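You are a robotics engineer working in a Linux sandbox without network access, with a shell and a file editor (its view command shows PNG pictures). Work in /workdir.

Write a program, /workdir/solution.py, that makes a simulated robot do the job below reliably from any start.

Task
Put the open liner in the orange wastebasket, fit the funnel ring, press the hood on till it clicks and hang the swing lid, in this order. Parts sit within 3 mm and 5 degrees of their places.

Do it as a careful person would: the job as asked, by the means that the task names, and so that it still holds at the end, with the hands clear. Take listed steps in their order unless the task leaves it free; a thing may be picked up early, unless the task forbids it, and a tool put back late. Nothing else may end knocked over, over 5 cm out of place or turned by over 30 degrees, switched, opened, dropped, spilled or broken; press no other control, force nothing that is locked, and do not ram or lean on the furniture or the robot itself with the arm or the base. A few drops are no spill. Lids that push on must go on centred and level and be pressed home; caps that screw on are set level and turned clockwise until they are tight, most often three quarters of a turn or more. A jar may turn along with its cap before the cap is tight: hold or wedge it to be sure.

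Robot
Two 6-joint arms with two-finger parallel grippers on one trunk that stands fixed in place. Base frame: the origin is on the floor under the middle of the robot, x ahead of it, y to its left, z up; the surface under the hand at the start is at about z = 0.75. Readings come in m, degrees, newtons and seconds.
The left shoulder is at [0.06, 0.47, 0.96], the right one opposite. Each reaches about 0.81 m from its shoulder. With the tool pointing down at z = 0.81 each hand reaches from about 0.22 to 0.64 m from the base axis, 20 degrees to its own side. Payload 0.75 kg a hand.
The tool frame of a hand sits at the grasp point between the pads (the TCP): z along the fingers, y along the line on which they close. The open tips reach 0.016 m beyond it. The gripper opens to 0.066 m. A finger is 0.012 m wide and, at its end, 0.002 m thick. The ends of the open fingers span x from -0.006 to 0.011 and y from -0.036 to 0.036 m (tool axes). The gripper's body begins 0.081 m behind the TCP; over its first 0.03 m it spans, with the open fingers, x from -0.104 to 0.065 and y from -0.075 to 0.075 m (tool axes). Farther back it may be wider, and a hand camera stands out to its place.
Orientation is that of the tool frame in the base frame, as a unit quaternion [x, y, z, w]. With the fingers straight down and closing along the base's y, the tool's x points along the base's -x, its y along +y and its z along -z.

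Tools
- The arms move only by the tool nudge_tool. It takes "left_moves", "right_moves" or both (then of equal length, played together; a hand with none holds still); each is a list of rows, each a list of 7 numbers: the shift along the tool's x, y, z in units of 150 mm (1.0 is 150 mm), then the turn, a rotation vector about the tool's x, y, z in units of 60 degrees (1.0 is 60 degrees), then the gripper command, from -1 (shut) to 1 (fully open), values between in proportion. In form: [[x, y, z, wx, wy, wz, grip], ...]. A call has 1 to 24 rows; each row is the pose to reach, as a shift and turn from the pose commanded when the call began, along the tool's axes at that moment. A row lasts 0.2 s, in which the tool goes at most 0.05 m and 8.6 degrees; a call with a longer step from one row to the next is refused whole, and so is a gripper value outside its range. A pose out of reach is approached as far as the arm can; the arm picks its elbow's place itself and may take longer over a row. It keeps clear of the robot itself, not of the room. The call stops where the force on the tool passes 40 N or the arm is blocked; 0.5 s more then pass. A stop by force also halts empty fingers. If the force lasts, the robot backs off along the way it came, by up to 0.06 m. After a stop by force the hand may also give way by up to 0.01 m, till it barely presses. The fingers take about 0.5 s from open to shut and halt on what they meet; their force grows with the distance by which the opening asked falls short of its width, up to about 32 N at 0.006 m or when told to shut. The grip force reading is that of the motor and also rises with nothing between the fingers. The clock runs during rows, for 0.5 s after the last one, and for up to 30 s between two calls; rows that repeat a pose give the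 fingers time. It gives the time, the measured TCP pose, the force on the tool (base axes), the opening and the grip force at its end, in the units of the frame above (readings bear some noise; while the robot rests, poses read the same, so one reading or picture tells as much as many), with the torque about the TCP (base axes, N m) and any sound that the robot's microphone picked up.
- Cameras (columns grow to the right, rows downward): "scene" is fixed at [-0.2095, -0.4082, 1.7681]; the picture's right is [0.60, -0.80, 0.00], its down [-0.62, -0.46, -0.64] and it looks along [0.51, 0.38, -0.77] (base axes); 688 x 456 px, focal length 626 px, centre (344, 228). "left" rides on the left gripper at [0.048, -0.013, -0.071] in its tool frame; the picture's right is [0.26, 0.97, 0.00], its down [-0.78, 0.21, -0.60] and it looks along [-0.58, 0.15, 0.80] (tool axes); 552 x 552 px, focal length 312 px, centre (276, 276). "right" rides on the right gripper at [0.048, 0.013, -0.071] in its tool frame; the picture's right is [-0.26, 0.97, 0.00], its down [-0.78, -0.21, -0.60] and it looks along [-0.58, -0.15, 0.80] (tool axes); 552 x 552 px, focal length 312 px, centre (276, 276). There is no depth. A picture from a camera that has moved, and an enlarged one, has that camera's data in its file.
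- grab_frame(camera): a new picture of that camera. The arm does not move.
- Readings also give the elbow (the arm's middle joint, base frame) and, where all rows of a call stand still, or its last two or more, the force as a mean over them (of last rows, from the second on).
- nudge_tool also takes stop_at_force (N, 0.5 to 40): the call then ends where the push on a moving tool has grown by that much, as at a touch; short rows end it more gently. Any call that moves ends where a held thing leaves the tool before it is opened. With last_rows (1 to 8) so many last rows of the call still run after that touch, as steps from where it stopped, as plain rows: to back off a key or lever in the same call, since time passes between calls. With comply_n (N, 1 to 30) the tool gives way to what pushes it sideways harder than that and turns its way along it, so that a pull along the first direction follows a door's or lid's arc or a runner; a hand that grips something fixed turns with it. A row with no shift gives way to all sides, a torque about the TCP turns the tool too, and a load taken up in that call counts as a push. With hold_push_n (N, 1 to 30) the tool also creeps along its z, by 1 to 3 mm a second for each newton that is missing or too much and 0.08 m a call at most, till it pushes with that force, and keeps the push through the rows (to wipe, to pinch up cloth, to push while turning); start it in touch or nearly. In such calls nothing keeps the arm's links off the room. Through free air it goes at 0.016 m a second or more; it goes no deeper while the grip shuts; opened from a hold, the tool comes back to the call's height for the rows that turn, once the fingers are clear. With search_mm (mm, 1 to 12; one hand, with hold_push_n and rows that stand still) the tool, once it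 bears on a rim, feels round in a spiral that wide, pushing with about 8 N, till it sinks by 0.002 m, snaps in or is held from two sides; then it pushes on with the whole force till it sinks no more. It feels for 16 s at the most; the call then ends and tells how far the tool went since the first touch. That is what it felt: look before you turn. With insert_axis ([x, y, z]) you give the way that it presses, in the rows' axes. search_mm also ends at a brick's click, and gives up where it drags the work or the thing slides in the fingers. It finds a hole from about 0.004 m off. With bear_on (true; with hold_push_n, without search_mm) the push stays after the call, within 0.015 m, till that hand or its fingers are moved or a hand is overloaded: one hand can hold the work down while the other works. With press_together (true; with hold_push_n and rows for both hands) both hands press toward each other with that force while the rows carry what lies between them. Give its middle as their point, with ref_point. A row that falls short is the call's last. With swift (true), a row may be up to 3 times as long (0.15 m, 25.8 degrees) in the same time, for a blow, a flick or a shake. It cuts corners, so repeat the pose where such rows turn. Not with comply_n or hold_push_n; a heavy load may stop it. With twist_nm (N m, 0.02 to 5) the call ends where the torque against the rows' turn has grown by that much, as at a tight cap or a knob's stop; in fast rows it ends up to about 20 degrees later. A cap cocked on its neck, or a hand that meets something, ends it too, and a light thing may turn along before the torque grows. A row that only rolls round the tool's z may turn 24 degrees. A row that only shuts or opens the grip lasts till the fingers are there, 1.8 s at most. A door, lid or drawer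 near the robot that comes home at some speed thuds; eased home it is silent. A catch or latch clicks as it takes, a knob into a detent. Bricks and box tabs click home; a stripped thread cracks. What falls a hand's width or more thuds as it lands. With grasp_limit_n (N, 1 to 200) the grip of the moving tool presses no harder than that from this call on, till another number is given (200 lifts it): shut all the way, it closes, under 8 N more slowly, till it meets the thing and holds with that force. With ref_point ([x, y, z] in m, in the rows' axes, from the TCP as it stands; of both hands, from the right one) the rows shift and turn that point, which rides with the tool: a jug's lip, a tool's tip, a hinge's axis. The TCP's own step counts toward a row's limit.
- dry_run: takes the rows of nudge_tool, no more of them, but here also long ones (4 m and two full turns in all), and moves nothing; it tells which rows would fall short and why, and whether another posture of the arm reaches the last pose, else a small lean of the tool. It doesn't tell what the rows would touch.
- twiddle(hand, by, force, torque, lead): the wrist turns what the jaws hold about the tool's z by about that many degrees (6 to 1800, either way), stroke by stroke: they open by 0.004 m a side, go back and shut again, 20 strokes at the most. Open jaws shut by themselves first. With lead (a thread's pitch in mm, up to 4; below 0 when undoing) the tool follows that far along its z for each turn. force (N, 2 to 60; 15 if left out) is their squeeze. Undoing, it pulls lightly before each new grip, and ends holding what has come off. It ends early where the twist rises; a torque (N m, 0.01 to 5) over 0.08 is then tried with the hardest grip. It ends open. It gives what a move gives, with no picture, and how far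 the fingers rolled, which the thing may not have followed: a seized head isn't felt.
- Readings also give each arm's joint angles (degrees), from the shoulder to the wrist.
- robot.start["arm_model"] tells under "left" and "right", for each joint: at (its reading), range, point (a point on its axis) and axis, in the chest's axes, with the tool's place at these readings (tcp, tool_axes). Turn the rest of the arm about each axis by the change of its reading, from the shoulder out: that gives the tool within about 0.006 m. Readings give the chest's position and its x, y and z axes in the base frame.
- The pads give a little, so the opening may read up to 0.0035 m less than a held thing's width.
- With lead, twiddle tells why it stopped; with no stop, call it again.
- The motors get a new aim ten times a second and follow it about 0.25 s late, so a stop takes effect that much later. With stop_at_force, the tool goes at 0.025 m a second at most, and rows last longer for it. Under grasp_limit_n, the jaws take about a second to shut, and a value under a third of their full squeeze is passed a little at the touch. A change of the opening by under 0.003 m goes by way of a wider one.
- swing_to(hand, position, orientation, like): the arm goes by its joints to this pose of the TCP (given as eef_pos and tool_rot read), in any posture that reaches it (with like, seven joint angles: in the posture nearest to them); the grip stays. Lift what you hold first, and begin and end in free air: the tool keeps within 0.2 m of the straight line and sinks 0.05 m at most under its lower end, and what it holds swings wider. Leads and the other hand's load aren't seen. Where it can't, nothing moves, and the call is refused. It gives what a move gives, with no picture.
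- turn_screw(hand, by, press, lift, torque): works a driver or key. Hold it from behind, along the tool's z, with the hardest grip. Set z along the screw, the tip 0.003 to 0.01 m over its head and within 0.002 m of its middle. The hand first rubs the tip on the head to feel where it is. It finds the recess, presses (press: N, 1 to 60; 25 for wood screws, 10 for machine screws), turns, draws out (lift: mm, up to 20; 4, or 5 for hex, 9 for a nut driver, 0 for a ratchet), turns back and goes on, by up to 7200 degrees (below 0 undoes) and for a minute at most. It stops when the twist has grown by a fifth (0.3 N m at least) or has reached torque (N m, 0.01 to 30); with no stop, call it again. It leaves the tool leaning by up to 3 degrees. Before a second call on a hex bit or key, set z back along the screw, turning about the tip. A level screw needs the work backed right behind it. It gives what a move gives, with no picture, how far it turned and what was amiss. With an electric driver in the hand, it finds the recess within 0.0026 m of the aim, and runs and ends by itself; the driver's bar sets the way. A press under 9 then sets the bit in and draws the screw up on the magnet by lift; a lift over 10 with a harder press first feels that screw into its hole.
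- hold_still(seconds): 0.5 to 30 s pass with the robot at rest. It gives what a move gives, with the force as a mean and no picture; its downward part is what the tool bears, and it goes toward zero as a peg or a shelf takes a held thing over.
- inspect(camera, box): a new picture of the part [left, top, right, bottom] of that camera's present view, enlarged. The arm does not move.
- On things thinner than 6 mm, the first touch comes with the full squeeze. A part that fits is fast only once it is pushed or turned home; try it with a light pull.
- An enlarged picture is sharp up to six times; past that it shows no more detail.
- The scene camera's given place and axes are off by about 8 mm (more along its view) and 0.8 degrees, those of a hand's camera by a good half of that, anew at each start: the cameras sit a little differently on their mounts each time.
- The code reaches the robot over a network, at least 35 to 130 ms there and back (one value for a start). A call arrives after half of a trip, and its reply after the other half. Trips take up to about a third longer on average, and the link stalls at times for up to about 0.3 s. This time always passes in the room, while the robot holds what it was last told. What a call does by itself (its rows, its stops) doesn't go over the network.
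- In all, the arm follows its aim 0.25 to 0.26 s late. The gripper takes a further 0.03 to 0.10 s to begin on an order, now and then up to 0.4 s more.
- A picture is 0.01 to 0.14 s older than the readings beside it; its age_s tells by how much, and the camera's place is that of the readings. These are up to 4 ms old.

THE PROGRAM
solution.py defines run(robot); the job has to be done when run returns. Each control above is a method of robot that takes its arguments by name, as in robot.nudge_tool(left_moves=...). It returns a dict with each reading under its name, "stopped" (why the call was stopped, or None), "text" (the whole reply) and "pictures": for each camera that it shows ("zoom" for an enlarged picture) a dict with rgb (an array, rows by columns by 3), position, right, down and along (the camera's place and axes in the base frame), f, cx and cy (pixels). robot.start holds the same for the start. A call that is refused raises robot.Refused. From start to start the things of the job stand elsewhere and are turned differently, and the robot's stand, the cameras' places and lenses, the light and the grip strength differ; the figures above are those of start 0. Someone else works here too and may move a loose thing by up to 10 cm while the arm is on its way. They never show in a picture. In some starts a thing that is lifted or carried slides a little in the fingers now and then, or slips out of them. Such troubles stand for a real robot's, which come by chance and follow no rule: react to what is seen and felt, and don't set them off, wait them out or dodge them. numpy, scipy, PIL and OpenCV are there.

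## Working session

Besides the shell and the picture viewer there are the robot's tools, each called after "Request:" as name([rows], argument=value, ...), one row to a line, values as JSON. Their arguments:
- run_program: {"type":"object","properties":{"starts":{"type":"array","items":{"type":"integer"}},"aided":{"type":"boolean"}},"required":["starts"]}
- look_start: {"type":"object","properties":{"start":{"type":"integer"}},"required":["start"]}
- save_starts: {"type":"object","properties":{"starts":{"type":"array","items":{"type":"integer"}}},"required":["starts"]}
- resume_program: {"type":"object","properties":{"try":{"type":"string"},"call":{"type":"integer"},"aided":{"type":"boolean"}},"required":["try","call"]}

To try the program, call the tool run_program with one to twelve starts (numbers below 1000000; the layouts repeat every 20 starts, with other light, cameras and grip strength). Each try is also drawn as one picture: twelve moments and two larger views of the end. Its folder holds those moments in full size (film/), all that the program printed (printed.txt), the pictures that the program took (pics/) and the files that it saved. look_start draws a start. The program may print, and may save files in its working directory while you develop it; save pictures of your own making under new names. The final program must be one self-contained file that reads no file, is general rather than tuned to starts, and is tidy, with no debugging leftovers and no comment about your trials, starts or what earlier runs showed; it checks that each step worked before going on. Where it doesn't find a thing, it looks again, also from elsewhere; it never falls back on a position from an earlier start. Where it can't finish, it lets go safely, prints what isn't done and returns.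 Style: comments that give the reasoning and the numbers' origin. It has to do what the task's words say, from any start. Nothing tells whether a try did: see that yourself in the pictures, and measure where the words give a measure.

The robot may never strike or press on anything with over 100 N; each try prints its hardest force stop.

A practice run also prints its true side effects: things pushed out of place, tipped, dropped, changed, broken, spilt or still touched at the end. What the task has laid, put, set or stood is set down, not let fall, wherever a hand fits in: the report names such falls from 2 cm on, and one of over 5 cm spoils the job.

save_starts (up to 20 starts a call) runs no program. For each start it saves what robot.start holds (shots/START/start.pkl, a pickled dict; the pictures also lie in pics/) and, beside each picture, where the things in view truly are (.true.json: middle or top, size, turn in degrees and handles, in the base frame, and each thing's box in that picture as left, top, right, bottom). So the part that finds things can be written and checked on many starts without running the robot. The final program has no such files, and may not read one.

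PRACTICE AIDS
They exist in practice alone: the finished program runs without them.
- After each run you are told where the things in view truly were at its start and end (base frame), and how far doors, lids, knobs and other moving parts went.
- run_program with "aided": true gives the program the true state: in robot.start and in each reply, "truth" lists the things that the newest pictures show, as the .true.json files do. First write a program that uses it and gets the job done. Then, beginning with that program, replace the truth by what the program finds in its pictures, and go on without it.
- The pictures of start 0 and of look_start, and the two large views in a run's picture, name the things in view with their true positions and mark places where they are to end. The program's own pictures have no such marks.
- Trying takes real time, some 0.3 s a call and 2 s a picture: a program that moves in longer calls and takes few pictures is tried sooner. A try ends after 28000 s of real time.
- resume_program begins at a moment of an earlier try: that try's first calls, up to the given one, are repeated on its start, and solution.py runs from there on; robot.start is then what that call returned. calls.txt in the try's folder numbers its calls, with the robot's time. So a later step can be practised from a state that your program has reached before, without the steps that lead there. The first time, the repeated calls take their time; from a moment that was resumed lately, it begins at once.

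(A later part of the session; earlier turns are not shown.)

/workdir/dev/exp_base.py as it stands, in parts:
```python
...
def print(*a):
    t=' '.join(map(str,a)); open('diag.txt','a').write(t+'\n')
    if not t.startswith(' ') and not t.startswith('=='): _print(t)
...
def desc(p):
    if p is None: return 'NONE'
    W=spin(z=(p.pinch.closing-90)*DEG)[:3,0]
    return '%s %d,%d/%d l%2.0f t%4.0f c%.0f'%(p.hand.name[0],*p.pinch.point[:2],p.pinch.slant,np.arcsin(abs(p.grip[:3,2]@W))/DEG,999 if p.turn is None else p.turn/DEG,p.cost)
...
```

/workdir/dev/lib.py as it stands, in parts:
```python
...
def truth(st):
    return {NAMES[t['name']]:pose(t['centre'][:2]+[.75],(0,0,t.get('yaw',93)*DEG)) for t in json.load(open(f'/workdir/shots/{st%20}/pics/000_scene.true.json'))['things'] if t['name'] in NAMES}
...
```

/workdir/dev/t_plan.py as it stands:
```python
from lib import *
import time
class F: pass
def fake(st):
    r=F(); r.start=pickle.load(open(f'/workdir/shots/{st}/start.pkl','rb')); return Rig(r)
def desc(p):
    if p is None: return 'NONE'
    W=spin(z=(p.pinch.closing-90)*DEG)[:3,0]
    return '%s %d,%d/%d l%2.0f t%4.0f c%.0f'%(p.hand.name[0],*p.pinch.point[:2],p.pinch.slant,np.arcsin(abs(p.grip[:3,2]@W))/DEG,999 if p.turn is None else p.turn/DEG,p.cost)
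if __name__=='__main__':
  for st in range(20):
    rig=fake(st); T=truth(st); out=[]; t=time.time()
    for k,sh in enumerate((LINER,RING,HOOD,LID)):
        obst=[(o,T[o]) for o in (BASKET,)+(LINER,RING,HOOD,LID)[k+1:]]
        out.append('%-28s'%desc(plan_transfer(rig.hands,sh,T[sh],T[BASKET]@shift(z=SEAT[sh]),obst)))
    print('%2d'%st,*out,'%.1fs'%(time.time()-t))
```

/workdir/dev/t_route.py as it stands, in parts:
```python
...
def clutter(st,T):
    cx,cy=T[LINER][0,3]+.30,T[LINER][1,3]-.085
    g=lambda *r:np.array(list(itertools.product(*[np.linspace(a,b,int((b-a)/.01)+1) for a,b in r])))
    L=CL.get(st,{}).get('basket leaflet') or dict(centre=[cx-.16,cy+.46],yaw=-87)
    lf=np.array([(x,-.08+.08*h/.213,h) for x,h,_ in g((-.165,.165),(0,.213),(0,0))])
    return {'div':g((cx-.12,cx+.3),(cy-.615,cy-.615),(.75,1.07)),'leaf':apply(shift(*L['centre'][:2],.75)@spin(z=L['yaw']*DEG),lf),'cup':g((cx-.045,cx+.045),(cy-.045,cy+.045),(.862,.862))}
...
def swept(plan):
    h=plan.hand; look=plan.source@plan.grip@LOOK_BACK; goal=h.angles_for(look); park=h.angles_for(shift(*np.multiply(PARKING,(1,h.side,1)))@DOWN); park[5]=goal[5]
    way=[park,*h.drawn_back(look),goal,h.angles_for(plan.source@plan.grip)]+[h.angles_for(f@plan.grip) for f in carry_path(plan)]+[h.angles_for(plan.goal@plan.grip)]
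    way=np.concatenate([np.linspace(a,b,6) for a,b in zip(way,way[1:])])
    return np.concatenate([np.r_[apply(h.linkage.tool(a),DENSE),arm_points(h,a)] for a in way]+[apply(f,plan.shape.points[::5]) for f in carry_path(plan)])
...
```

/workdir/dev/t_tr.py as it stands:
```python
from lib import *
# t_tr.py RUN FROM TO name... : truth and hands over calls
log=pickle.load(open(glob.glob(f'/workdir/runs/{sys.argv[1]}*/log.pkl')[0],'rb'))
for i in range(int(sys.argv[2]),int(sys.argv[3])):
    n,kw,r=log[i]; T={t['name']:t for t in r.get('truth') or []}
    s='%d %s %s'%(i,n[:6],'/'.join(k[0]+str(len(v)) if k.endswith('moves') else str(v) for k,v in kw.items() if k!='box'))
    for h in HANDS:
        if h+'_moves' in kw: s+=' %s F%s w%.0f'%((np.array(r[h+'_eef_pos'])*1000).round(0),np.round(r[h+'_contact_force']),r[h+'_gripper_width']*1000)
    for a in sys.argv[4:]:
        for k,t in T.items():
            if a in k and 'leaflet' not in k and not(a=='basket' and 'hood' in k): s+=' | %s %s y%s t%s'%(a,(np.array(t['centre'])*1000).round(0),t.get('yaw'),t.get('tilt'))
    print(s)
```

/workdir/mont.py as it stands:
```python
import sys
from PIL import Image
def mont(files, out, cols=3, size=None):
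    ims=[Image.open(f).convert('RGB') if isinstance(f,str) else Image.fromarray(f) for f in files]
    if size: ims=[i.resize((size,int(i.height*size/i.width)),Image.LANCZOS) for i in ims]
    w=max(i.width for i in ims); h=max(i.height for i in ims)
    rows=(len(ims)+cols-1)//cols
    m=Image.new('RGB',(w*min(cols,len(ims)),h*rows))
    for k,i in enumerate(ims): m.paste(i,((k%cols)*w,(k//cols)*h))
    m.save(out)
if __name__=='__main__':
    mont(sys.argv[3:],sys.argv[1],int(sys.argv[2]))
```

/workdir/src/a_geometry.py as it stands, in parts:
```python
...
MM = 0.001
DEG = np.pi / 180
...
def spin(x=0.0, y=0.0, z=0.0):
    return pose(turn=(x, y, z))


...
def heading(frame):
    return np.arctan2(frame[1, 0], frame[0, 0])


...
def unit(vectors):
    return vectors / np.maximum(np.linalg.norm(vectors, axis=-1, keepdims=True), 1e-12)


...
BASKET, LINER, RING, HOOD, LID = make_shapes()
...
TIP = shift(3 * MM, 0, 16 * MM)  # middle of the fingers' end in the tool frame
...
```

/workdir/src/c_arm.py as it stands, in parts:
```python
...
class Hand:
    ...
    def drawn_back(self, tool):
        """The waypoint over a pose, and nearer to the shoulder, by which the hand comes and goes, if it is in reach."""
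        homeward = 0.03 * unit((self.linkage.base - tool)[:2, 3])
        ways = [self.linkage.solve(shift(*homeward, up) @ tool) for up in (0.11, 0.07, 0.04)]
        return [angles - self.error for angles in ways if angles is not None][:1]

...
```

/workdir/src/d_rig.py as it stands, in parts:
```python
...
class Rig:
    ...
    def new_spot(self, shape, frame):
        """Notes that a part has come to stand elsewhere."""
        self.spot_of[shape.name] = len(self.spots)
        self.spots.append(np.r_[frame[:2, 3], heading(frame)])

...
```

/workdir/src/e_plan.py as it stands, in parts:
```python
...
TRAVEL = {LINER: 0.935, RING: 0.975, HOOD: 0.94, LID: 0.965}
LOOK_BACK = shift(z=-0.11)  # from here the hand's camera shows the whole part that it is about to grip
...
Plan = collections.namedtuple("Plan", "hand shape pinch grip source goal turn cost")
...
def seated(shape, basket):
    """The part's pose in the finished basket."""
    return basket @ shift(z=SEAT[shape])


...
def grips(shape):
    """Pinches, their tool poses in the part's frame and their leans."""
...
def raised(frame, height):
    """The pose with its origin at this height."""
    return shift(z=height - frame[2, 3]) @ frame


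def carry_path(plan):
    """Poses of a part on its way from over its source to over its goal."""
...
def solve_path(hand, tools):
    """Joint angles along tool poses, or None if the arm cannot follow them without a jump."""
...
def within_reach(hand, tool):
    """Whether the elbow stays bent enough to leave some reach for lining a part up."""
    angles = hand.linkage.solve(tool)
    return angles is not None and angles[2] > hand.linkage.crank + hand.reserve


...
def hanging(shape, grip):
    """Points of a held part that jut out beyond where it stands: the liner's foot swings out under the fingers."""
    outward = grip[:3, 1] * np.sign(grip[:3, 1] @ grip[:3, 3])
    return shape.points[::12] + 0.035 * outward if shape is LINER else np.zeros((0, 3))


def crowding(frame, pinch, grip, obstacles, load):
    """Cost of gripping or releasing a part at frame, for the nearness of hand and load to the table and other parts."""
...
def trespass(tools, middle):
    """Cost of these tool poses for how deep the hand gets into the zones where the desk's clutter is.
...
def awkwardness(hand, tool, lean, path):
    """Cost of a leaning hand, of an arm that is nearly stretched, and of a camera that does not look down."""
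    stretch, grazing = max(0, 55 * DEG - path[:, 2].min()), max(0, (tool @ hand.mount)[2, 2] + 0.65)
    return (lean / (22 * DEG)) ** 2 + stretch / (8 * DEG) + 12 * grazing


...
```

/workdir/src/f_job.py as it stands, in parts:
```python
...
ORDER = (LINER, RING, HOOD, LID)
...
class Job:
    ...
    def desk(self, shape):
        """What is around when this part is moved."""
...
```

```bash
cd /workdir/dev; pkill -f t_mc.py; cat lib.py; python3 t_tr.py 041_start165 122 140 ring basket; grep -nE "==|Trouble" ../runs/041_start165/diag.txt | cut -c1-220; ls ../runs/041_start165 ../runs/041_start165/film
```

```text
import glob,sys,pickle,json
sys.path.insert(0,'/workdir')
exec(compile(''.join(open(f).read() for f in sorted(glob.glob('/workdir/src/[a-z]_*.py'))),'core','exec'))
from mont import mont
def fmt(v): return '[%s | %s]'%(' '.join('%.1f'%x for x in v[:3]/MM),' '.join('%.1f'%x for x in v[3:]/DEG))
NAMES={'funnel ring':RING,'swing lid':LID,'basket hood':HOOD,'orange wastebasket':BASKET,'open liner':LINER}
def truth(st):
    return {NAMES[t['name']]:pose(t['centre'][:2]+[.75],(0,0,t.get('yaw',93)*DEG)) for t in json.load(open(f'/workdir/shots/{st%20}/pics/000_scene.true.json'))['things'] if t['name'] in NAMES}
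def toolT(s,h): return pose(s[h+'_eef_pos'],Rotation.from_quat(s[h+'_tool_rot']).as_rotvec())
def draw(pic,parts,z=1,gamma=.75,screens=False):
    im=np.uint8(255*(pic.rgb/255)**gamma)
    if screens:
        for s in pic.screens:
            cv2.drawContours(im,cv2.findContours(pic.paint(s),cv2.RETR_LIST,cv2.CHAIN_APPROX_NONE)[0],-1,(255,0,255),1)
    if z!=1: im=cv2.resize(im,None,fx=z,fy=z,interpolation=cv2.INTER_CUBIC if z>1 else cv2.INTER_AREA)
    for b in parts:
        P,n,f,w,c=pic.edges(b,parts,3)
        U=pic.pixels(apply(inverse(pic.camera.pose)@b.pose,P))
        for u,ww,m in zip(U,w,dot(U-f,n)):
            u=np.round((u+.5)*z-.5).astype(int); im[u[1]:u[1]+1+(z>1),u[0]:u[0]+1+(z>1)]=(0,255,0) if ww>0 and abs(m)<1.3 else (0,160,255)
    return im
np.set_printoptions(suppress=True,linewidth=200)
def show(name,T): print(name,(T[:3,3]/MM).round(1),(Rotation.from_matrix(T[:3,:3]).as_euler('xyz')/DEG).round(1))
class Replay:
    """Shots of a logged run; .at(k) makes the rig see shot k."""
    def __init__(s,run):
        s.log=pickle.load(open(glob.glob(f'/workdir/runs/{run}*/log.pkl')[0],'rb')); s.start=s.log[0][2]; s.shots=[]; rd=s.start
        for i,(n,kw,r) in enumerate(s.log):
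            if n in('grab_frame','inspect'): s.shots.append((i,kw['camera'],r,rd))
            elif 'left_eef_pos' in r: rd=r
        s.rig=Rig(s)
    def at(s,k,zoom=False):
        i,c,s.r,s.rig.reading=s.shots[k]
        if c=='scene': return None,None
        h=s.rig.hands[HANDS.index(c)]
        return h,s.rig.picture(h,around=apply(h.tool(),(0,0,.2)) if 'zoom' in s.r['pictures'] else None)
    def grab_frame(s,**k): return s.r
    inspect=grab_frame
SH={s.name:s for s in (BASKET,LINER,RING,HOOD,LID)}
def meas(run):
    return pickle.load(open(glob.glob(f'/workdir/runs/{run}/meas.pkl')[0],'rb'))
def scene(m,final=True):
    """pictures and bodies of a kept measurement"""
    pics=[Picture(d,Body(c1 if final else c0,dd),sc) for k,(d,c0,sc,c1,dd) in enumerate(m["pics"])]
    stack=BASKET
    for n,f in m['fitted'].items(): stack=stack.joined(SH[n],f)
    return pics,(Body(m['frame'],ROUGHLY,SH[m['shape']]),Body(m['basket'] if final else m['prior'],m['doubt'],stack))
import io
class _U(pickle.Unpickler):
    def persistent_load(s,n): return None if n=='ROBOT' else globals()[n]
    def find_class(s,m,n): return globals()[n] if n in globals() and not m.startswith('numpy') else super().find_class(m,n)
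def states(run): return pickle.load(open(f'/workdir/runs/{run}/states.pkl','rb'))[1]
def state(run,c,label=None): return _U(io.BytesIO([b for k,l,b in states(run) if k==c and label in (None,l)][-1])).load()
def logof(run): return pickle.load(open(f'/workdir/runs/{run}/log.pkl','rb'))
122 nudge_ l12 [ 467.  119. 1130.] F[ 1. -1. -1.] w66 | ring [ 530. -297.  762.] y-60.0 t0 | basket [463. -69. 825.] y133.0 t0
123 hold_s 0.5 | ring [ 530. -297.  762.] y-60.0 t0 | basket [463. -69. 825.] y133.0 t0
124 inspec left | ring [ 530. -297.  762.] y-60.0 t0 | basket [463. -69. 825.] y133.0 t0
125 nudge_ r24 [ 244. -448. 1140.] F[ 1.  1. -0.] w23 | ring [ 530. -297.  762.] y-60.0 t0 | basket [463. -69. 825.] y133.0 t0
126 nudge_ r1 [ 244. -448. 1140.] F[0. 1. 0.] w23 | ring [ 530. -297.  762.] y-60.0 t0 | basket [463. -69. 825.] y133.0 t0
127 nudge_ r17 [ 585. -433.  886.] F[-4.  0.  0.] w23 | ring [ 530. -297.  762.] y-60.0 t0 | basket [463. -69. 825.] y133.0 t0
128 nudge_ l15 [ 245.  446. 1137.] F[ 3. -3.  3.] w66 | ring [ 530. -297.  762.] y-60.0 t0 | basket [463. -69. 825.] y133.0 t0
129 nudge_ r8 [ 572. -429.  894.] F[-6.  1. -1.] w23 | ring [ 530. -297.  762.] y-60.0 t0 | basket [463. -69. 825.] y133.0 t0
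130 nudge_ r8 [ 563. -428.  900.] F[ 6. -2. -1.] w23 | ring [ 530. -297.  762.] y-60.0 t0 | basket [463. -69. 825.] y133.0 t0
131 nudge_ r8 [ 555. -427.  913.] F[-4.  0. -0.] w23 | ring [ 530. -297.  762.] y-60.0 t0 | basket [463. -69. 825.] y133.0 t0
132 nudge_ r8 [ 544. -426.  919.] F[-3.  1.  1.] w23 | ring [ 530. -297.  762.] y-60.0 t0 | basket [463. -69. 825.] y133.0 t0
133 nudge_ r8 [ 534. -425.  927.] F[ 5. -1.  0.] w23 | ring [ 530. -297.  762.] y-60.0 t0 | basket [463. -69. 825.] y133.0 t0
134 nudge_ r8 [ 543. -440.  961.] F[-15.   5.  -1.] w23 | ring [ 530. -297.  762.] y-60.0 t0 | basket [463. -69. 825.] y133.0 t0
135 nudge_ r14 [ 242. -446. 1146.] F[ 2. -1.  5.] w23 | ring [ 530. -297.  762.] y-60.0 t0
136 nudge_ r4 [ 295. -413. 1163.] F[-5. -1. -6.] w66 | ring [ 530. -297.  762.] y-60.0 t0
137 grab_f right | ring [ 530. -297.  762.] y-60.0 t0
138 nudge_ r3 [ 242. -446. 1146.] F[3. 1. 4.] w66 | ring [ 530. -297.  762.] y-60.0 t0
139 nudge_ r3 [ 295. -413. 1163.] F[-4. -2. -6.] w66 | ring [ 530. -297.  762.] y-60.0 t0
18:== liner ['l 28,46/0 l40 t 999 c22'] 80.2
54:== nudge right 1 3.3 [2.6 2.4 -41.8 | -24.9 10.8 -177.0] 218.1
65:== funnel ring ['r 60,20/40 l16 t  13 c34'] 276.0
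74:Trouble: a move ended early (stopped in row 17 (right hand): the arm was blocked (forearm on something outside); the commanded pose is now the measured one).
77:Trouble: a move ended early (stopped in row 8 (right hand): the force on the tool passed its limit at 40 N (the readings are from after the stop); the commanded pose is now the measured one).
81:Trouble: a move ended early (stopped in row 7 (right hand): the arm was blocked (hand on something outside); the commanded pose is now the measured one).
84:Trouble: a move ended early (stopped in row 8 (right hand): the arm was blocked (hand on something outside); the commanded pose is now the measured one).
87:Trouble: a move ended early (stopped in row 6 (right hand): the arm was blocked (hand on something outside); the commanded pose is now the measured one).
90:Trouble: a move ended early (stopped in row 6 (right hand): the arm was blocked (hand on something outside); the commanded pose is now the measured one).
94:== funnel ring ['r 62,0/35 l 0 t 999 c69', 'r 60,0/40 l16 t  -8 c8'] 369.6
145:== hood ['r 61,0/0 l16 t  51 c1'] 651.5
207:== swing lid ['l 0,0/0 l40 t  34 c9'] 836.2
../runs/041_start165:
calls.txt
diag.txt
film
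film.png
log.pkl
meas.pkl
pics
printed.txt
solution.py
states.pkl

../runs/041_start165/film:
00_0s.png
01_33s.png
02_76s.png
03_112s.png
04_147s.png
05_211s.png
06_263s.png
07_416s.png
08_518s.png
09_647s.png
10_891s.png
11_958s.png
```

```bash
cd /workdir/dev; python3 - <<'E'
from lib import *
log=pickle.load(open('/workdir/runs/041_start165/log.pkl','rb'))
for i in range(124,137):
    n,kw,r=log[i]
    print(i,n,r['right_joint angles'],r['right_elbow'],r['right_eef_pos'],r['stopped'])
seen={}
for n,kw,r in log:
    for t in r.get('truth') or []: seen.setdefault(t['name'],t)
for k,t in seen.items(): print(k,{a:b for a,b in t.items() if a not in('name','box')})
E
```

```text
Traceback (most recent call last):
  File "<stdin>", line 5, in <module>
KeyError: 'right_joint angles'
```

```bash
cd /workdir/dev; python3 - <<'E'
from lib import *
log=pickle.load(open('/workdir/runs/041_start165/log.pkl','rb'))
print(log[127][2].keys())
for i in range(125,137):
    n,kw,r=log[i]
    print(i,n,r.get('right_elbow'),r['right_eef_pos'],r['right_tool_rot'])
seen={}
for n,kw,r in log:
    for t in r.get('truth') or []: seen.setdefault(t['name'],t)
for k,t in seen.items(): print(k,{a:b for a,b in t.items() if a not in('name','box')})
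E
cat t_pic.py; ls ../runs/041_start165/pics | head -50
```

```text
dict_keys(['stopped', 'text', 'time_s', 'left_eef_pos', 'left_tool_rot', 'left_contact_force', 'left_moment', 'left_gripper_width', 'left_grasp_force', 'left_joint angles', 'left_elbow', 'right_eef_pos', 'right_tool_rot', 'right_contact_force', 'right_moment', 'right_gripper_width', 'right_grasp_force', 'right_joint angles', 'right_elbow', "right joints allow a turn about the tool's z of", 'the right forearm leant on something, up to 54 N', 'chest position', 'chest axes', 'hardest press of base, trunk or arm so far', 'stops so far', 'stopped in row 17 (right hand)', 'truth', 'pictures'])
125 nudge_tool [-0.0419, -0.4808, 1.2481] [0.2438, -0.4475, 1.1398] [-0.342, 0.94, 0.004, 0.006]
126 nudge_tool [-0.0419, -0.4808, 1.2481] [0.2438, -0.4475, 1.1398] [-0.408, 0.913, 0.004, 0.006]
127 nudge_tool [0.311, -0.516, 1.1289] [0.5851, -0.4326, 0.8862] [-0.183, 0.914, 0.357, 0.056]
128 nudge_tool [0.31, -0.5159, 1.1292] [0.5847, -0.4324, 0.8865] [-0.183, 0.914, 0.357, 0.056]
129 nudge_tool [0.3101, -0.5161, 1.1297] [0.5716, -0.4294, 0.894] [-0.189, 0.907, 0.376, 0.025]
130 nudge_tool [0.3101, -0.5161, 1.1297] [0.5632, -0.4276, 0.8999] [-0.191, 0.902, 0.388, 0.005]
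131 nudge_tool [0.309, -0.5159, 1.1309] [0.555, -0.4268, 0.9128] [-0.199, 0.894, 0.4, -0.017]
132 nudge_tool [0.3101, -0.516, 1.1309] [0.5442, -0.426, 0.9189] [-0.203, 0.885, 0.416, -0.043]
133 nudge_tool [0.3093, -0.5169, 1.1311] [0.5344, -0.4254, 0.9267] [-0.205, 0.877, 0.429, -0.067]
134 nudge_tool [0.311, -0.5221, 1.126] [0.5432, -0.4397, 0.9609] [-0.221, 0.875, 0.426, -0.062]
135 nudge_tool [-0.046, -0.4829, 1.2469] [0.2422, -0.4461, 1.1459] [-0.348, 0.937, 0.002, 0.019]
136 nudge_tool [0.0231, -0.4769, 1.2641] [0.2948, -0.413, 1.1634] [-0.122, 0.992, 0.034, -0.013]
open liner {'centre': [0.42, 0.105, 0.808], 'corners': [[0.468, 0.049, 0.75], [0.462, 0.165, 0.75], [0.372, 0.16, 0.79], [0.378, 0.045, 0.75]], 'top_z': 0.882}
funnel ring {'centre': [0.53, -0.297, 0.762], 'size': [0.15, 0.125, 0.025], 'yaw': -60.0, 'tilt': 0, 'foot_top_z': [0.75, 0.775]}
swing lid {'centre': [0.404, 0.283, 0.772], 'size': [0.136, 0.092, 0.044], 'yaw': -82.0, 'tilt': 0, 'foot_top_z': [0.75, 0.794], 'handles': [[0.404, 0.283, 0.788]]}
basket hood {'centre': [0.441, -0.502, 0.778], 'size': [0.158, 0.133, 0.057], 'yaw': 81.0, 'tilt': 0, 'foot_top_z': [0.75, 0.807]}
orange wastebasket {'centre': [0.463, -0.069, 0.825], 'size': [0.15, 0.125, 0.15], 'yaw': 132.0, 'tilt': 0, 'foot_top_z': [0.75, 0.9]}
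spare bin bag {'centre': [0.662, 0.176, 0.757], 'corners': [[0.74, 0.241, 0.76], [0.593, 0.249, 0.75], [0.586, 0.119, 0.751], [0.733, 0.111, 0.76]], 'top_z': 0.766}
paper cup {'centre': [0.72, 0.02, 0.806], 'size': [0.09, 0.088, 0.112], 'yaw': -90.0, 'tilt': 0, 'foot_top_z': [0.75, 0.862]}
basket leaflet {'centre': [0.574, 0.492, 0.857], 'size': [0.33, 0.163, 0.213], 'yaw': -87.0, 'tilt': 0, 'foot_top_z': [0.75, 0.963]}
desk bin {'top': [0.463, -0.069, 0.754], 'size': [0.13, 0.105], 'yaw': 132.0}
sponge {'centre': [0.7, -0.44, 0.766], 'corners': [[0.749, -0.418, 0.753], [0.661, -0.403, 0.753], [0.651, -0.462, 0.767], [0.739, -0.477, 0.779]], 'top_z': 0.782}
spray bottle trigger {'centre': [0.863, -0.44, 0.975], 'handles': [[0.856, -0.44, 0.97]], 'moves': 'turns', 'axis': [0.0, -1.0, 0.0], 'pivot': [0.867, -0.44, 0.998], 'now': -0.0, 'shut_open': [0.0, 20.0]}
empty can {'centre': [0.81, 0.11, 0.807], 'size': [0.066, 0.066, 0.115], 'yaw': -90.0, 'tilt': 0, 'foot_top_z': [0.75, 0.865]}
cleaning cloth {'centre': [0.8, -0.182, 0.753], 'corners': [[0.937, -0.302, 0.754], [0.921, -0.045, 0.755], [0.662, -0.062, 0.753], [0.679, -0.318, 0.753]], 'top_z': 0.761, 'own_corners': [[0.662, -0.062, 0.753], [0.679, -0.318, 0.753], [0.937, -0.302, 0.754], [0.921, -0.045, 0.755]], 'lies_open': 1.0}
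lid {'centre': [0.91, 0.03, 0.96], 'size': [0.032, 0.032, 0.013], 'yaw': -90.0, 'tilt': 0, 'foot_top_z': [0.953, 0.966]}
water bottle {'centre': [0.91, 0.03, 0.856], 'size': [0.064, 0.064, 0.213], 'yaw': -90.0, 'tilt': 0, 'foot_top_z': [0.75, 0.963]}
spray bottle {'centre': [0.9, -0.44, 0.885], 'size': [0.111, 0.058, 0.27], 'yaw': 0.0, 'tilt': 0, 'foot_top_z': [0.75, 1.02]}
mug {'centre': [0.82, 0.24, 0.797], 'size': [0.116, 0.078, 0.095], 'yaw': 110.0, 'tilt': 0, 'foot_top_z': [0.75, 0.845], 'handles': [[0.802, 0.29, 0.805]]}
grey bin {'centre': [0.83, 0.47, 0.891], 'size': [0.285, 0.285, 0.283], 'yaw': -90.0, 'tilt': 0, 'foot_top_z': [0.75, 1.033]}
from lib import *
# t_pic.py RUN statecall call... : pictures with the finger model
run=sys.argv[1]
log=pickle.load(open(glob.glob(f'/workdir/runs/{run}*/log.pkl')[0],'rb'))
start=log[0][2]; ims=[]
for h in HANDS:
    m,q=camera_mount(h,start['pictures'][h]); print(h,m[:3,3]/MM,q)
for i in map(int,sys.argv[2:]):
    n,kw,r=log[i]; h=kw['camera']; m,q=camera_mount(h,start['pictures'][h])
    rd=[x[2] for x in log[:i] if 'left_eef_pos' in x[2]][-1]
    d=r['pictures'].get('zoom') or r['pictures'][h]
    p=Picture(d,None,[apply(inverse(m),gripper_surface(rd[h+'_gripper_width']))])
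    ims.append(draw(p,[],screens=True))
mont(ims,'/workdir/v/see.png',3 if len(ims)>4 else 2)
000_left.json
000_left.png
000_right.json
000_right.png
000_scene.json
000_scene.png
005_left.json
005_left.png
008_left.json
008_left.png
011_left.json
011_left.png
015_right.json
015_right.png
018_right.json
018_right.png
021_right.json
021_right.png
027_left.json
027_left.png
033_right.json
033_right.png
041_zoom.json
041_zoom.png
044_zoom.json
044_zoom.png
048_left.json
048_left.png
050_left.json
050_left.png
054_left.json
054_left.png
066_zoom.json
066_zoom.png
069_zoom.json
069_zoom.png
076_zoom.json
076_zoom.png
080_zoom.json
080_zoom.png
087_zoom.json
087_zoom.png
090_zoom.json
090_zoom.png
113_zoom.json
113_zoom.png
119_right.json
119_right.png
143_zoom.json
143_zoom.png
```

View /workdir/runs/041_start165/film/06_263s.png

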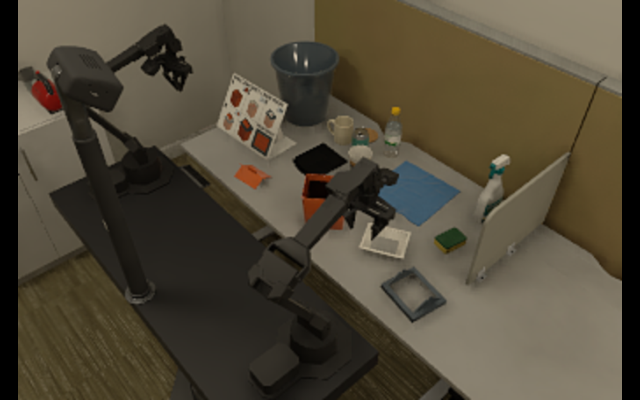

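```bash
cd /workdir/dev; grep -l clutter *.py; cat t_route.py t_plan.py t_mc.py; python3 - <<'E'
import pickle
c=pickle.load(open('clutter.pkl','rb')); print(type(c)); 
print(str(c)[:3000])
E
```

```text
t_route.py
from t_plan import *
from multiprocessing import Pool
Hand.park=lambda s:None
CL=pickle.load(open('clutter.pkl','rb'))
def clutter(st,T):
    cx,cy=T[LINER][0,3]+.30,T[LINER][1,3]-.085
    g=lambda *r:np.array(list(itertools.product(*[np.linspace(a,b,int((b-a)/.01)+1) for a,b in r])))
    L=CL.get(st,{}).get('basket leaflet') or dict(centre=[cx-.16,cy+.46],yaw=-87)
    lf=np.array([(x,-.08+.08*h/.213,h) for x,h,_ in g((-.165,.165),(0,.213),(0,0))])
    return {'div':g((cx-.12,cx+.3),(cy-.615,cy-.615),(.75,1.07)),'leaf':apply(shift(*L['centre'][:2],.75)@spin(z=L['yaw']*DEG),lf),'cup':g((cx-.045,cx+.045),(cy-.045,cy+.045),(.862,.862))}
from scipy.spatial import cKDTree
DENSE=np.array([(x,y,z) for x in np.linspace(-.104,.065,7) for y in np.linspace(-.075,.075,6) for z in (-.081,-.111)]+[(0,y,z) for y in (-.04,.04) for z in (0,-.04)])
def swept(plan):
    h=plan.hand; look=plan.source@plan.grip@LOOK_BACK; goal=h.angles_for(look); park=h.angles_for(shift(*np.multiply(PARKING,(1,h.side,1)))@DOWN); park[5]=goal[5]
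    way=[park,*h.drawn_back(look),goal,h.angles_for(plan.source@plan.grip)]+[h.angles_for(f@plan.grip) for f in carry_path(plan)]+[h.angles_for(plan.goal@plan.grip)]
    way=np.concatenate([np.linspace(a,b,6) for a,b in zip(way,way[1:])])
    return np.concatenate([np.r_[apply(h.linkage.tool(a),DENSE),arm_points(h,a)] for a in way]+[apply(f,plan.shape.points[::5]) for f in carry_path(plan)])
def one(st):
    rig=fake(st); T=truth(st); out=[]; t=time.time(); front=min(apply(f,s.points)[:,0].min() for s,f in T.items())
    job=Job.__new__(Job); job.rig=rig; job.stack=BASKET; [rig.new_spot(*e) for e in T.items()]; C={k:cKDTree(v) for k,v in clutter(st,T).items()}
    for k,sh in enumerate(ORDER):
        job.fitted={o:None for o in ORDER[:k]}
        r=plan_route(rig.hands,sh,T[sh],T[BASKET]@shift(z=SEAT[sh]),job.desk(sh))
        near=''
        if r:
            P=np.concatenate([swept(p) for p in r]); near=''.join(' !%s%d'%(n,d/MM) for n,c in C.items() for d in [c.query(P)[0].min()] if d<.035)
        if len(r)!=1 or r[0].cost>11 or near or (sh is RING and r[0].pinch.slant==30): out.append(sh.name[-4:]+' '+' + '.join(map(desc,r))+near)
        if r and VIEWS:
            try: job.choose_posts(r[-1])
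            except Trouble: out.append(sh.name+' NOVIEW'); continue
            e=[unit((v@job.observer.mount)[:3,3]-apply(T[BASKET],(0,0,.17))) for v,_ in job.posts]
            a=np.arccos(np.clip(e[0]@e[-1],-1,1))/DEG
            if a<22: out.append('%s views %d'%(sh.name[-5:],a))
    return '%2d '%st+' | '.join(out)+' %.0fs'%(time.time()-t)
VIEWS='v' in sys.argv
if __name__=='__main__':
    with Pool(2) as p:
        for l in p.imap(one,[int(a) for a in sys.argv[1:] if a!='v'] or range(20)): print(l)
from lib import *
import time
class F: pass
def fake(st):
    r=F(); r.start=pickle.load(open(f'/workdir/shots/{st}/start.pkl','rb')); return Rig(r)
def desc(p):
    if p is None: return 'NONE'
    W=spin(z=(p.pinch.closing-90)*DEG)[:3,0]
    return '%s %d,%d/%d l%2.0f t%4.0f c%.0f'%(p.hand.name[0],*p.pinch.point[:2],p.pinch.slant,np.arcsin(abs(p.grip[:3,2]@W))/DEG,999 if p.turn is None else p.turn/DEG,p.cost)
if __name__=='__main__':
  for st in range(20):
    rig=fake(st); T=truth(st); out=[]; t=time.time()
    for k,sh in enumerate((LINER,RING,HOOD,LID)):
        obst=[(o,T[o]) for o in (BASKET,)+(LINER,RING,HOOD,LID)[k+1:]]
        out.append('%-28s'%desc(plan_transfer(rig.hands,sh,T[sh],T[BASKET]@shift(z=SEAT[sh]),obst)))
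    print('%2d'%st,*out,'%.1fs'%(time.time()-t))
from t_plan import *
from multiprocessing import Pool
Hand.park=lambda s:None
def one(a):
    st,seed=a; rng=np.random.default_rng(st*100+seed)
    rig=fake(st); T=truth(st); out=[]; t=time.time()
    T[BASKET]=shift(*rng.normal(0,.005,2))@T[BASKET]@spin(z=rng.normal(0,2)*DEG)
    front=min(apply(f,s.points)[:,0].min() for s,f in T.items())
    for k,sh in enumerate(ORDER):
        U=dict(T)
        while seed:
            an=rng.uniform(0,2*np.pi); d=rng.uniform(.05,.09)*np.array([np.cos(an),np.sin(an)]); U[sh]=shift(*d)@T[sh]; P=apply(U[sh],sh.points)
            if P[:,0].min()>front-.02 and min(clearance(P,o,T[o]) for o in (BASKET,)+ORDER[k+1:])>.02: break
        job=Job.__new__(Job); job.rig=rig; job.stack=BASKET; [rig.new_spot(*e) for e in U.items()]
        for o in ORDER[:k]: job.stack=job.stack.joined(o,shift(z=SEAT[o]))
        job.fitted={o:None for o in ORDER[:k]}
        for res in (28,21,14):
            for h in rig.hands: h.reserve=res*DEG
            r=plan_route(rig.hands,sh,U[sh],T[BASKET]@shift(z=SEAT[sh]),job.desk(sh))
            if r: break
        if not r or res<28 or max(p.cost for p in r)>20: out.append(sh.name[-4:]+' %s r%d '%(((U[sh]-T[sh])[:2,3]/MM).round(),res)+(' + '.join(map(desc,r)) or 'NOROUTE'))
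    return '%2d/%d '%a+' | '.join(out)+' %.0fs'%(time.time()-t)
if __name__=='__main__':
    for seed in range(3):
        for st in range(20): print(one((st,seed)),flush=True)
<class 'dict'>
{0: {'desk bin': {'name': 'desk bin', 'top': [0.395, 0.02, 0.754], 'size': [0.13, 0.105], 'yaw': -90.0}, 'paper cup': {'name': 'paper cup', 'centre': [0.62, 0.12, 0.806], 'size': [0.09, 0.088, 0.112], 'yaw': -90.0, 'tilt': 0, 'foot_top_z': [0.75, 0.862]}, 'spare bin bag': {'name': 'spare bin bag', 'centre': [0.562, 0.276, 0.757], 'corners': [[0.64, 0.341, 0.76], [0.493, 0.349, 0.75], [0.486, 0.219, 0.751], [0.633, 0.211, 0.76]], 'top_z': 0.766}, 'basket leaflet': {'name': 'basket leaflet', 'centre': [0.466, 0.596, 0.857], 'size': [0.33, 0.163, 0.213], 'yaw': -87.0, 'tilt': 0, 'foot_top_z': [0.75, 0.963]}, 'spray bottle trigger': {'name': 'spray bottle trigger', 'centre': [0.763, -0.34, 0.975], 'handles': [[0.757, -0.34, 0.97]], 'moves': 'turns', 'axis': [0.0, -1.0, 0.0], 'pivot': [0.768, -0.34, 0.998], 'now': -0.0, 'shut_open': [0.0, 20.0]}, 'sponge': {'name': 'sponge', 'centre': [0.6, -0.34, 0.766], 'corners': [[0.649, -0.318, 0.753], [0.561, -0.303, 0.753], [0.551, -0.362, 0.767], [0.639, -0.377, 0.779]], 'top_z': 0.782}, 'empty can': {'name': 'empty can', 'centre': [0.71, 0.21, 0.807], 'size': [0.066, 0.066, 0.115], 'yaw': -90.0, 'tilt': 0, 'foot_top_z': [0.75, 0.865]}, 'cleaning cloth': {'name': 'cleaning cloth', 'centre': [0.7, -0.082, 0.753], 'corners': [[0.837, -0.202, 0.754], [0.821, 0.056, 0.755], [0.562, 0.038, 0.753], [0.58, -0.218, 0.753]], 'top_z': 0.761, 'own_corners': [[0.562, 0.038, 0.753], [0.58, -0.218, 0.753], [0.837, -0.202, 0.754], [0.821, 0.056, 0.755]], 'lies_open': 1.0}, 'lid': {'name': 'lid', 'centre': [0.81, 0.13, 0.96], 'size': [0.032, 0.032, 0.013], 'yaw':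 -90.0, 'tilt': 0, 'foot_top_z': [0.953, 0.966]}, 'spray bottle': {'name': 'spray bottle', 'centre': [0.8, -0.34, 0.885], 'size': [0.111, 0.058, 0.27], 'yaw': 0.0, 'tilt': 0, 'foot_top_z': [0.75, 1.02]}}, 12: {'desk bin': {'name': 'desk bin', 'top': [0.341, -0.09, 0.754], 'size': [0.13, 0.105], 'yaw': 11.0}, 'paper cup': {'name': 'paper cup', 'centre': [0.67, 0.02, 0.806], 'size': [0.09, 0.088, 0.112], 'yaw': -90.0, 'tilt': 0, 'foot_top_z': [0.75, 0.862]}, 'spare bin bag': {'name': 'spare bin bag', 'centre': [0.612, 0.176, 0.757], 'corners': [[0.69, 0.241, 0.76], [0.543, 0.249, 0.75], [0.536, 0.119, 0.751], [0.683, 0.111, 0.76]], 'top_z': 0.766}, 'basket leaflet': {'name': 'basket leaflet', 'centre': [0.521, 0.487, 0.857], 'size': [0.33, 0.163, 0.213], 'yaw': -87.0, 'tilt': 0, 'foot_top_z': [0.75, 0.963]}, 'empty can': {'name': 'empty can', 'centre': [0.76, 0.11, 0.807], 'size': [0.066, 0.066, 0.115], 'yaw': -90.0, 'tilt': 0, 'foot_top_z': [0.75, 0.865]}}, 7: {'desk bin': {'name': 'desk bin', 'top': [0.389, -0.097, 0.754], 'size': [0.13, 0.105], 'yaw': -88.0}, 'spare bin bag': {'name': 'spare bin bag', 'centre': [0.662, 0.126, 0.757], 'corners': [[0.74, 0.191, 0.76], [0.593, 0.199, 0.75], [0.586, 0.069, 0.751], [0.733, 0.061, 0.76]], 'top_z': 0.766}, 'sponge': {'name': 'sponge', 'centre': [0.7, -0.49, 0.766], 'corners': [[0.749, -0.468, 0.753], [0.661, -0.453, 0.753],
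```

```bash
cd /workdir/dev; cat > t_opt.py <<'E'
from t_route import *
def depth(tools,middle): return np.sqrt(trespass(tools,middle))*12
def options(hands,shape,source,target,desk):
    out=[]; height=TRAVEL[shape]; why=collections.Counter()
    for hand,(pinch,grip,lean) in itertools.product(hands,grips(shape)):
        pick=source@grip; key=(hand.name[0],tuple(np.round(unit((source[:3,:3]@((grip@TIP)[:3,3]*(pinch.closing==0,pinch.closing==90,0))))[:2],1)))
        ends=solve_path(hand,[pick@LOOK_BACK,pick,raised(source,height)@grip])
        if ends is None: why[key,'ends']+=1; continue
        for half in (0,np.pi):
            goal=target@spin(z=half); tools=[raised(goal,height)@grip,goal@grip]; over=solve_path(hand,tools)
            if over is None or not all(within_reach(hand,t) for t in tools): why[key,'over']+=1; continue
            c=[pinch.cost,awkwardness(hand,pick,lean,np.r_[ends,over]),crowding(source,pinch,grip,desk.things,np.zeros((0,3))),crowding(goal,pinch,grip,desk.things,hanging(shape,grip))]
            if sum(c)==np.inf: why[key,'crowd']+=1; continue
            turn=(heading(goal)-heading(source)+np.pi)%(2*np.pi)-np.pi
            for way in (turn,turn-np.copysign(2*np.pi,turn),None):
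                plan=Plan(hand,shape,pinch,grip,source,goal,way,0); look=source@grip@LOOK_BACK
                tools=[f@grip for f in (source,*carry_path(plan),goal)]
                if solve_path(hand,tools) is None: why[key,'path']+=1; continue
                t=trespass([look,*map(hand.linkage.tool,hand.drawn_back(look))]+tools,desk.middle)
                out.append((sum(c)+t+(5 if way is None else abs(way)/150/DEG),key,desc(plan),np.round(c,1),round(np.sqrt(t)*12),plan))
    return sorted(out,key=lambda o:o[0]),why
if __name__=='__main__':
    st=int(sys.argv[1]); k=int(sys.argv[2]); sh=ORDER[k]
    rig=fake(st); T=truth(st)
    job=Job.__new__(Job); job.rig=rig; job.stack=BASKET; [rig.new_spot(*e) for e in T.items()]; job.fitted={o:None for o in ORDER[:k]}
    C={k:cKDTree(v) for k,v in clutter(st,T).items()}
    o,why=options(rig.hands,sh,T[sh],seated(sh,T[BASKET]),job.desk(sh))
    print(job.desk(sh).middle)
    for x in o[:25]: print('%.1f'%x[0],*x[1:-1],{n:int(c.query(swept(x[-1]))[0].min()/MM) for n,c in C.items()})
    for x in sorted(why.items()): print(x)
E
python3 t_opt.py 5 1
```

```text
[ 0.4516 -0.096 ]
25.0 ('r', (np.float64(0.5), np.float64(-0.9))) r 60,20/40 l24 t  12 c0 [3.  3.2 3.1 0. ] 48 {'div': 38, 'leaf': 328, 'cup': 163}
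26.3 ('r', (np.float64(0.5), np.float64(-0.9))) r 62,20/35 l24 t  12 c0 [5.3 3.  3.1 0. ] 46 {'div': 46, 'leaf': 328, 'cup': 165}
30.0 ('r', (np.float64(0.5), np.float64(-0.9))) r 60,20/40 l24 t 999 c0 [3.  3.2 3.1 0. ] 48 {'div': 38, 'leaf': 328, 'cup': 163}
31.2 ('r', (np.float64(0.5), np.float64(-0.9))) r 62,20/35 l24 t 999 c0 [5.3 3.  3.1 0. ] 46 {'div': 46, 'leaf': 328, 'cup': 165}
33.8 ('r', (np.float64(0.5), np.float64(-0.9))) r 60,20/40 l16 t  12 c0 [3.  3.3 1.8 0. ] 61 {'div': 29, 'leaf': 328, 'cup': 144}
34.3 ('r', (np.float64(0.5), np.float64(-0.9))) r 62,20/35 l16 t  12 c0 [5.3 3.1 1.7 0. ] 59 {'div': 44, 'leaf': 328, 'cup': 150}
38.7 ('r', (np.float64(0.5), np.float64(-0.9))) r 60,20/40 l16 t 999 c0 [3.  3.3 1.8 0. ] 61 {'div': 29, 'leaf': 328, 'cup': 144}
39.3 ('r', (np.float64(0.5), np.float64(-0.9))) r 62,20/35 l16 t 999 c0 [5.3 3.1 1.7 0. ] 59 {'div': 44, 'leaf': 328, 'cup': 150}
((('l', (np.float64(-0.9), np.float64(-0.5))), 'ends'), 270)
((('l', (np.float64(-0.5), np.float64(0.9))), 'ends'), 270)
((('l', (np.float64(0.5), np.float64(-0.9))), 'ends'), 270)
((('l', (np.float64(0.9), np.float64(0.5))), 'ends'), 270)
((('r', (np.float64(-0.9), np.float64(-0.5))), 'crowd'), 86)
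((('r', (np.float64(-0.9), np.float64(-0.5))), 'ends'), 184)
((('r', (np.float64(-0.9), np.float64(-0.5))), 'over'), 86)
((('r', (np.float64(-0.5), np.float64(0.9))), 'crowd'), 73)
((('r', (np.float64(-0.5), np.float64(0.9))), 'ends'), 150)
((('r', (np.float64(-0.5), np.float64(0.9))), 'over'), 167)
((('r', (np.float64(0.5), np.float64(-0.9))), 'crowd'), 106)
((('r', (np.float64(0.5), np.float64(-0.9))), 'ends'), 137)
((('r', (np.float64(0.5), np.float64(-0.9))), 'over'), 156)
((('r', (np.float64(0.5), np.float64(-0.9))), 'path'), 4)
((('r', (np.float64(0.9), np.float64(0.5))), 'ends'), 270)
```

View /workdir/runs/041_start165/pics/015_right.png

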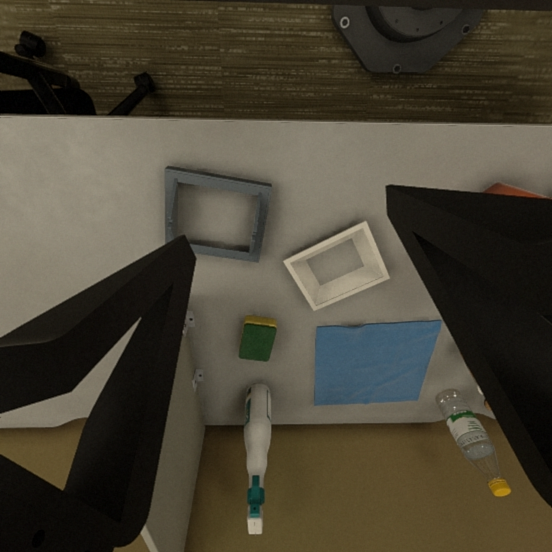

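```bash
cd /workdir/dev; cat t_body2.py | head -60; cd ..; python3 - <<'E'
from PIL import Image
import glob
fs=['runs/041_start165/pics/066_zoom.png','runs/041_start165/pics/069_zoom.png']
print(sorted(glob.glob('runs/041_start165/pics/*.png')))
E
```

```text
from lib import *
bad,good=pickle.load(open('body.pkl','rb'))
st=pickle.load(open('../shots/0/start.pkl','rb')); L=Linkage(st,'right')
B=np.array([L.tool(b) for a,b,t in bad]); G=np.array([L.tool(a) for a in good])
def P(T,pts): return np.einsum('nij,pj->npi',T[:,:3,:3],pts)+T[:,None,:3,3]
far=np.abs(B[:,1,3]+.47)>.1; farG=np.abs(G[:,1,3]+.47)>.1
for name,pts in (('tcp',np.zeros((1,3))),('hull',np.r_[HULL,[(0,.036,.016),(0,-.036,.016)]]),('axis',np.array([(0,0,z) for z in (0,-.04,-.08,-.12)]))):
    b=P(B[far],pts); g=P(G[farG],pts); res=[]
    for a in np.arange(.1,.3,.005):
        for z in np.arange(.74,.95,.005):
          for r in (0,.02,.04,.06,.08):
            f=lambda p:(np.hypot(np.maximum(p[...,0]-a,0),np.maximum(p[...,2]-z,0))<=r).any(1)
            res.append((50*(~f(b)).sum()+f(g).sum(),(~f(b)).sum(),f(g).sum(),round(a,3),round(z,3),r))
    print(name,far.sum(),farG.sum(),sorted(res)[:4])
['runs/041_start165/pics/000_left.png', 'runs/041_start165/pics/000_right.png', 'runs/041_start165/pics/000_scene.png', 'runs/041_start165/pics/005_left.png', 'runs/041_start165/pics/008_left.png', 'runs/041_start165/pics/011_left.png', 'runs/041_start165/pics/015_right.png', 'runs/041_start165/pics/018_right.png', 'runs/041_start165/pics/021_right.png', 'runs/041_start165/pics/027_left.png', 'runs/041_start165/pics/033_right.png', 'runs/041_start165/pics/041_zoom.png', 'runs/041_start165/pics/044_zoom.png', 'runs/041_start165/pics/048_left.png', 'runs/041_start165/pics/050_left.png', 'runs/041_start165/pics/054_left.png',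 'runs/041_start165/pics/066_zoom.png', 'runs/041_start165/pics/069_zoom.png', 'runs/041_start165/pics/076_zoom.png', 'runs/041_start165/pics/080_zoom.png', 'runs/041_start165/pics/087_zoom.png', 'runs/041_start165/pics/090_zoom.png', 'runs/041_start165/pics/113_zoom.png', 'runs/041_start165/pics/119_right.png', 'runs/041_start165/pics/143_zoom.png', 'runs/041_start165/pics/150_zoom.png', 'runs/041_start165/pics/153_zoom.png', 'runs/041_start165/pics/168_right.png', 'runs/041_start165/pics/171_right.png', 'runs/041_start165/pics/173_right.png', 'runs/041_start165/pics/179_right.png', 'runs/041_start165/pics/181_right.png', 'runs/041_start165/pics/191_right.png', 'runs/041_start165/pics/219_right.png', 'runs/041_start165/pics/225_zoom.png', 'runs/041_start165/pics/229_zoom.png', 'runs/041_start165/pics/232_right.png', 'runs/041_start165/pics/234_right.png', 'runs/041_start165/pics/244_right.png', 'runs/041_start165/pics/250_zoom.png', 'runs/041_start165/pics/255_zoom.png', 'runs/041_start165/pics/256_right.png', 'runs/041_start165/pics/264_zoom.png', 'runs/041_start165/pics/268_zoom.png', 'runs/041_start165/pics/269_right.png', 'runs/041_start165/pics/276_zoom.png', 'runs/041_start165/pics/280_zoom.png', 'runs/041_start165/pics/281_right.png', 'runs/041_start165/pics/285_zoom.png', 'runs/041_start165/pics/289_zoom.png', 'runs/041_start165/pics/290_right.png', 'runs/041_start165/pics/309_zoom.png', 'runs/041_start165/pics/314_zoom.png', 'runs/041_start165/pics/320_zoom.png', 'runs/041_start165/pics/323_zoom.png', 'runs/041_start165/pics/327_right.png', 'runs/041_start165/pics/329_right.png', 'runs/041_start165/pics/338_right.png', 'runs/041_start165/pics/344_zoom.png', 'runs/041_start165/pics/348_zoom.png', 'runs/041_start165/pics/349_right.png', 'runs/041_start165/pics/356_zoom.png',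 'runs/041_start165/pics/359_zoom.png', 'runs/041_start165/pics/360_right.png', 'runs/041_start165/pics/364_zoom.png', 'runs/041_start165/pics/367_zoom.png', 'runs/041_start165/pics/368_right.png', 'runs/041_start165/pics/376_zoom.png', 'runs/041_start165/pics/379_zoom.png', 'runs/041_start165/pics/384_left.png', 'runs/041_start165/pics/393_right.png', 'runs/041_start165/pics/412_zoom.png', 'runs/041_start165/pics/415_zoom.png', 'runs/041_start165/pics/419_left.png', 'runs/041_start165/pics/421_left.png', 'runs/041_start165/pics/425_left.png', 'runs/041_start165/pics/432_zoom.png', 'runs/041_start165/pics/435_zoom.png', 'runs/041_start165/pics/436_left.png', 'runs/041_start165/pics/440_zoom.png', 'runs/041_start165/pics/443_zoom.png', 'runs/041_start165/pics/444_left.png', 'runs/041_start165/pics/448_zoom.png', 'runs/041_start165/pics/451_zoom.png', 'runs/041_start165/pics/452_left.png', 'runs/041_start165/pics/460_zoom.png', 'runs/041_start165/pics/463_zoom.png']
```

```bash
cd /workdir; python3 - <<'E'
from PIL import Image
import numpy as np
from mont import mont
ims=[np.array(Image.open('runs/041_start165/pics/%s.png'%n).convert('RGB')) for n in ('225_zoom','250_zoom','344_zoom','348_zoom','432_zoom','435_zoom')]
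ims=[np.uint8(255*(i/255)**.55) for i in ims]
mont(ims,'v/see.png',3)
E
```

```text
(no output)
```

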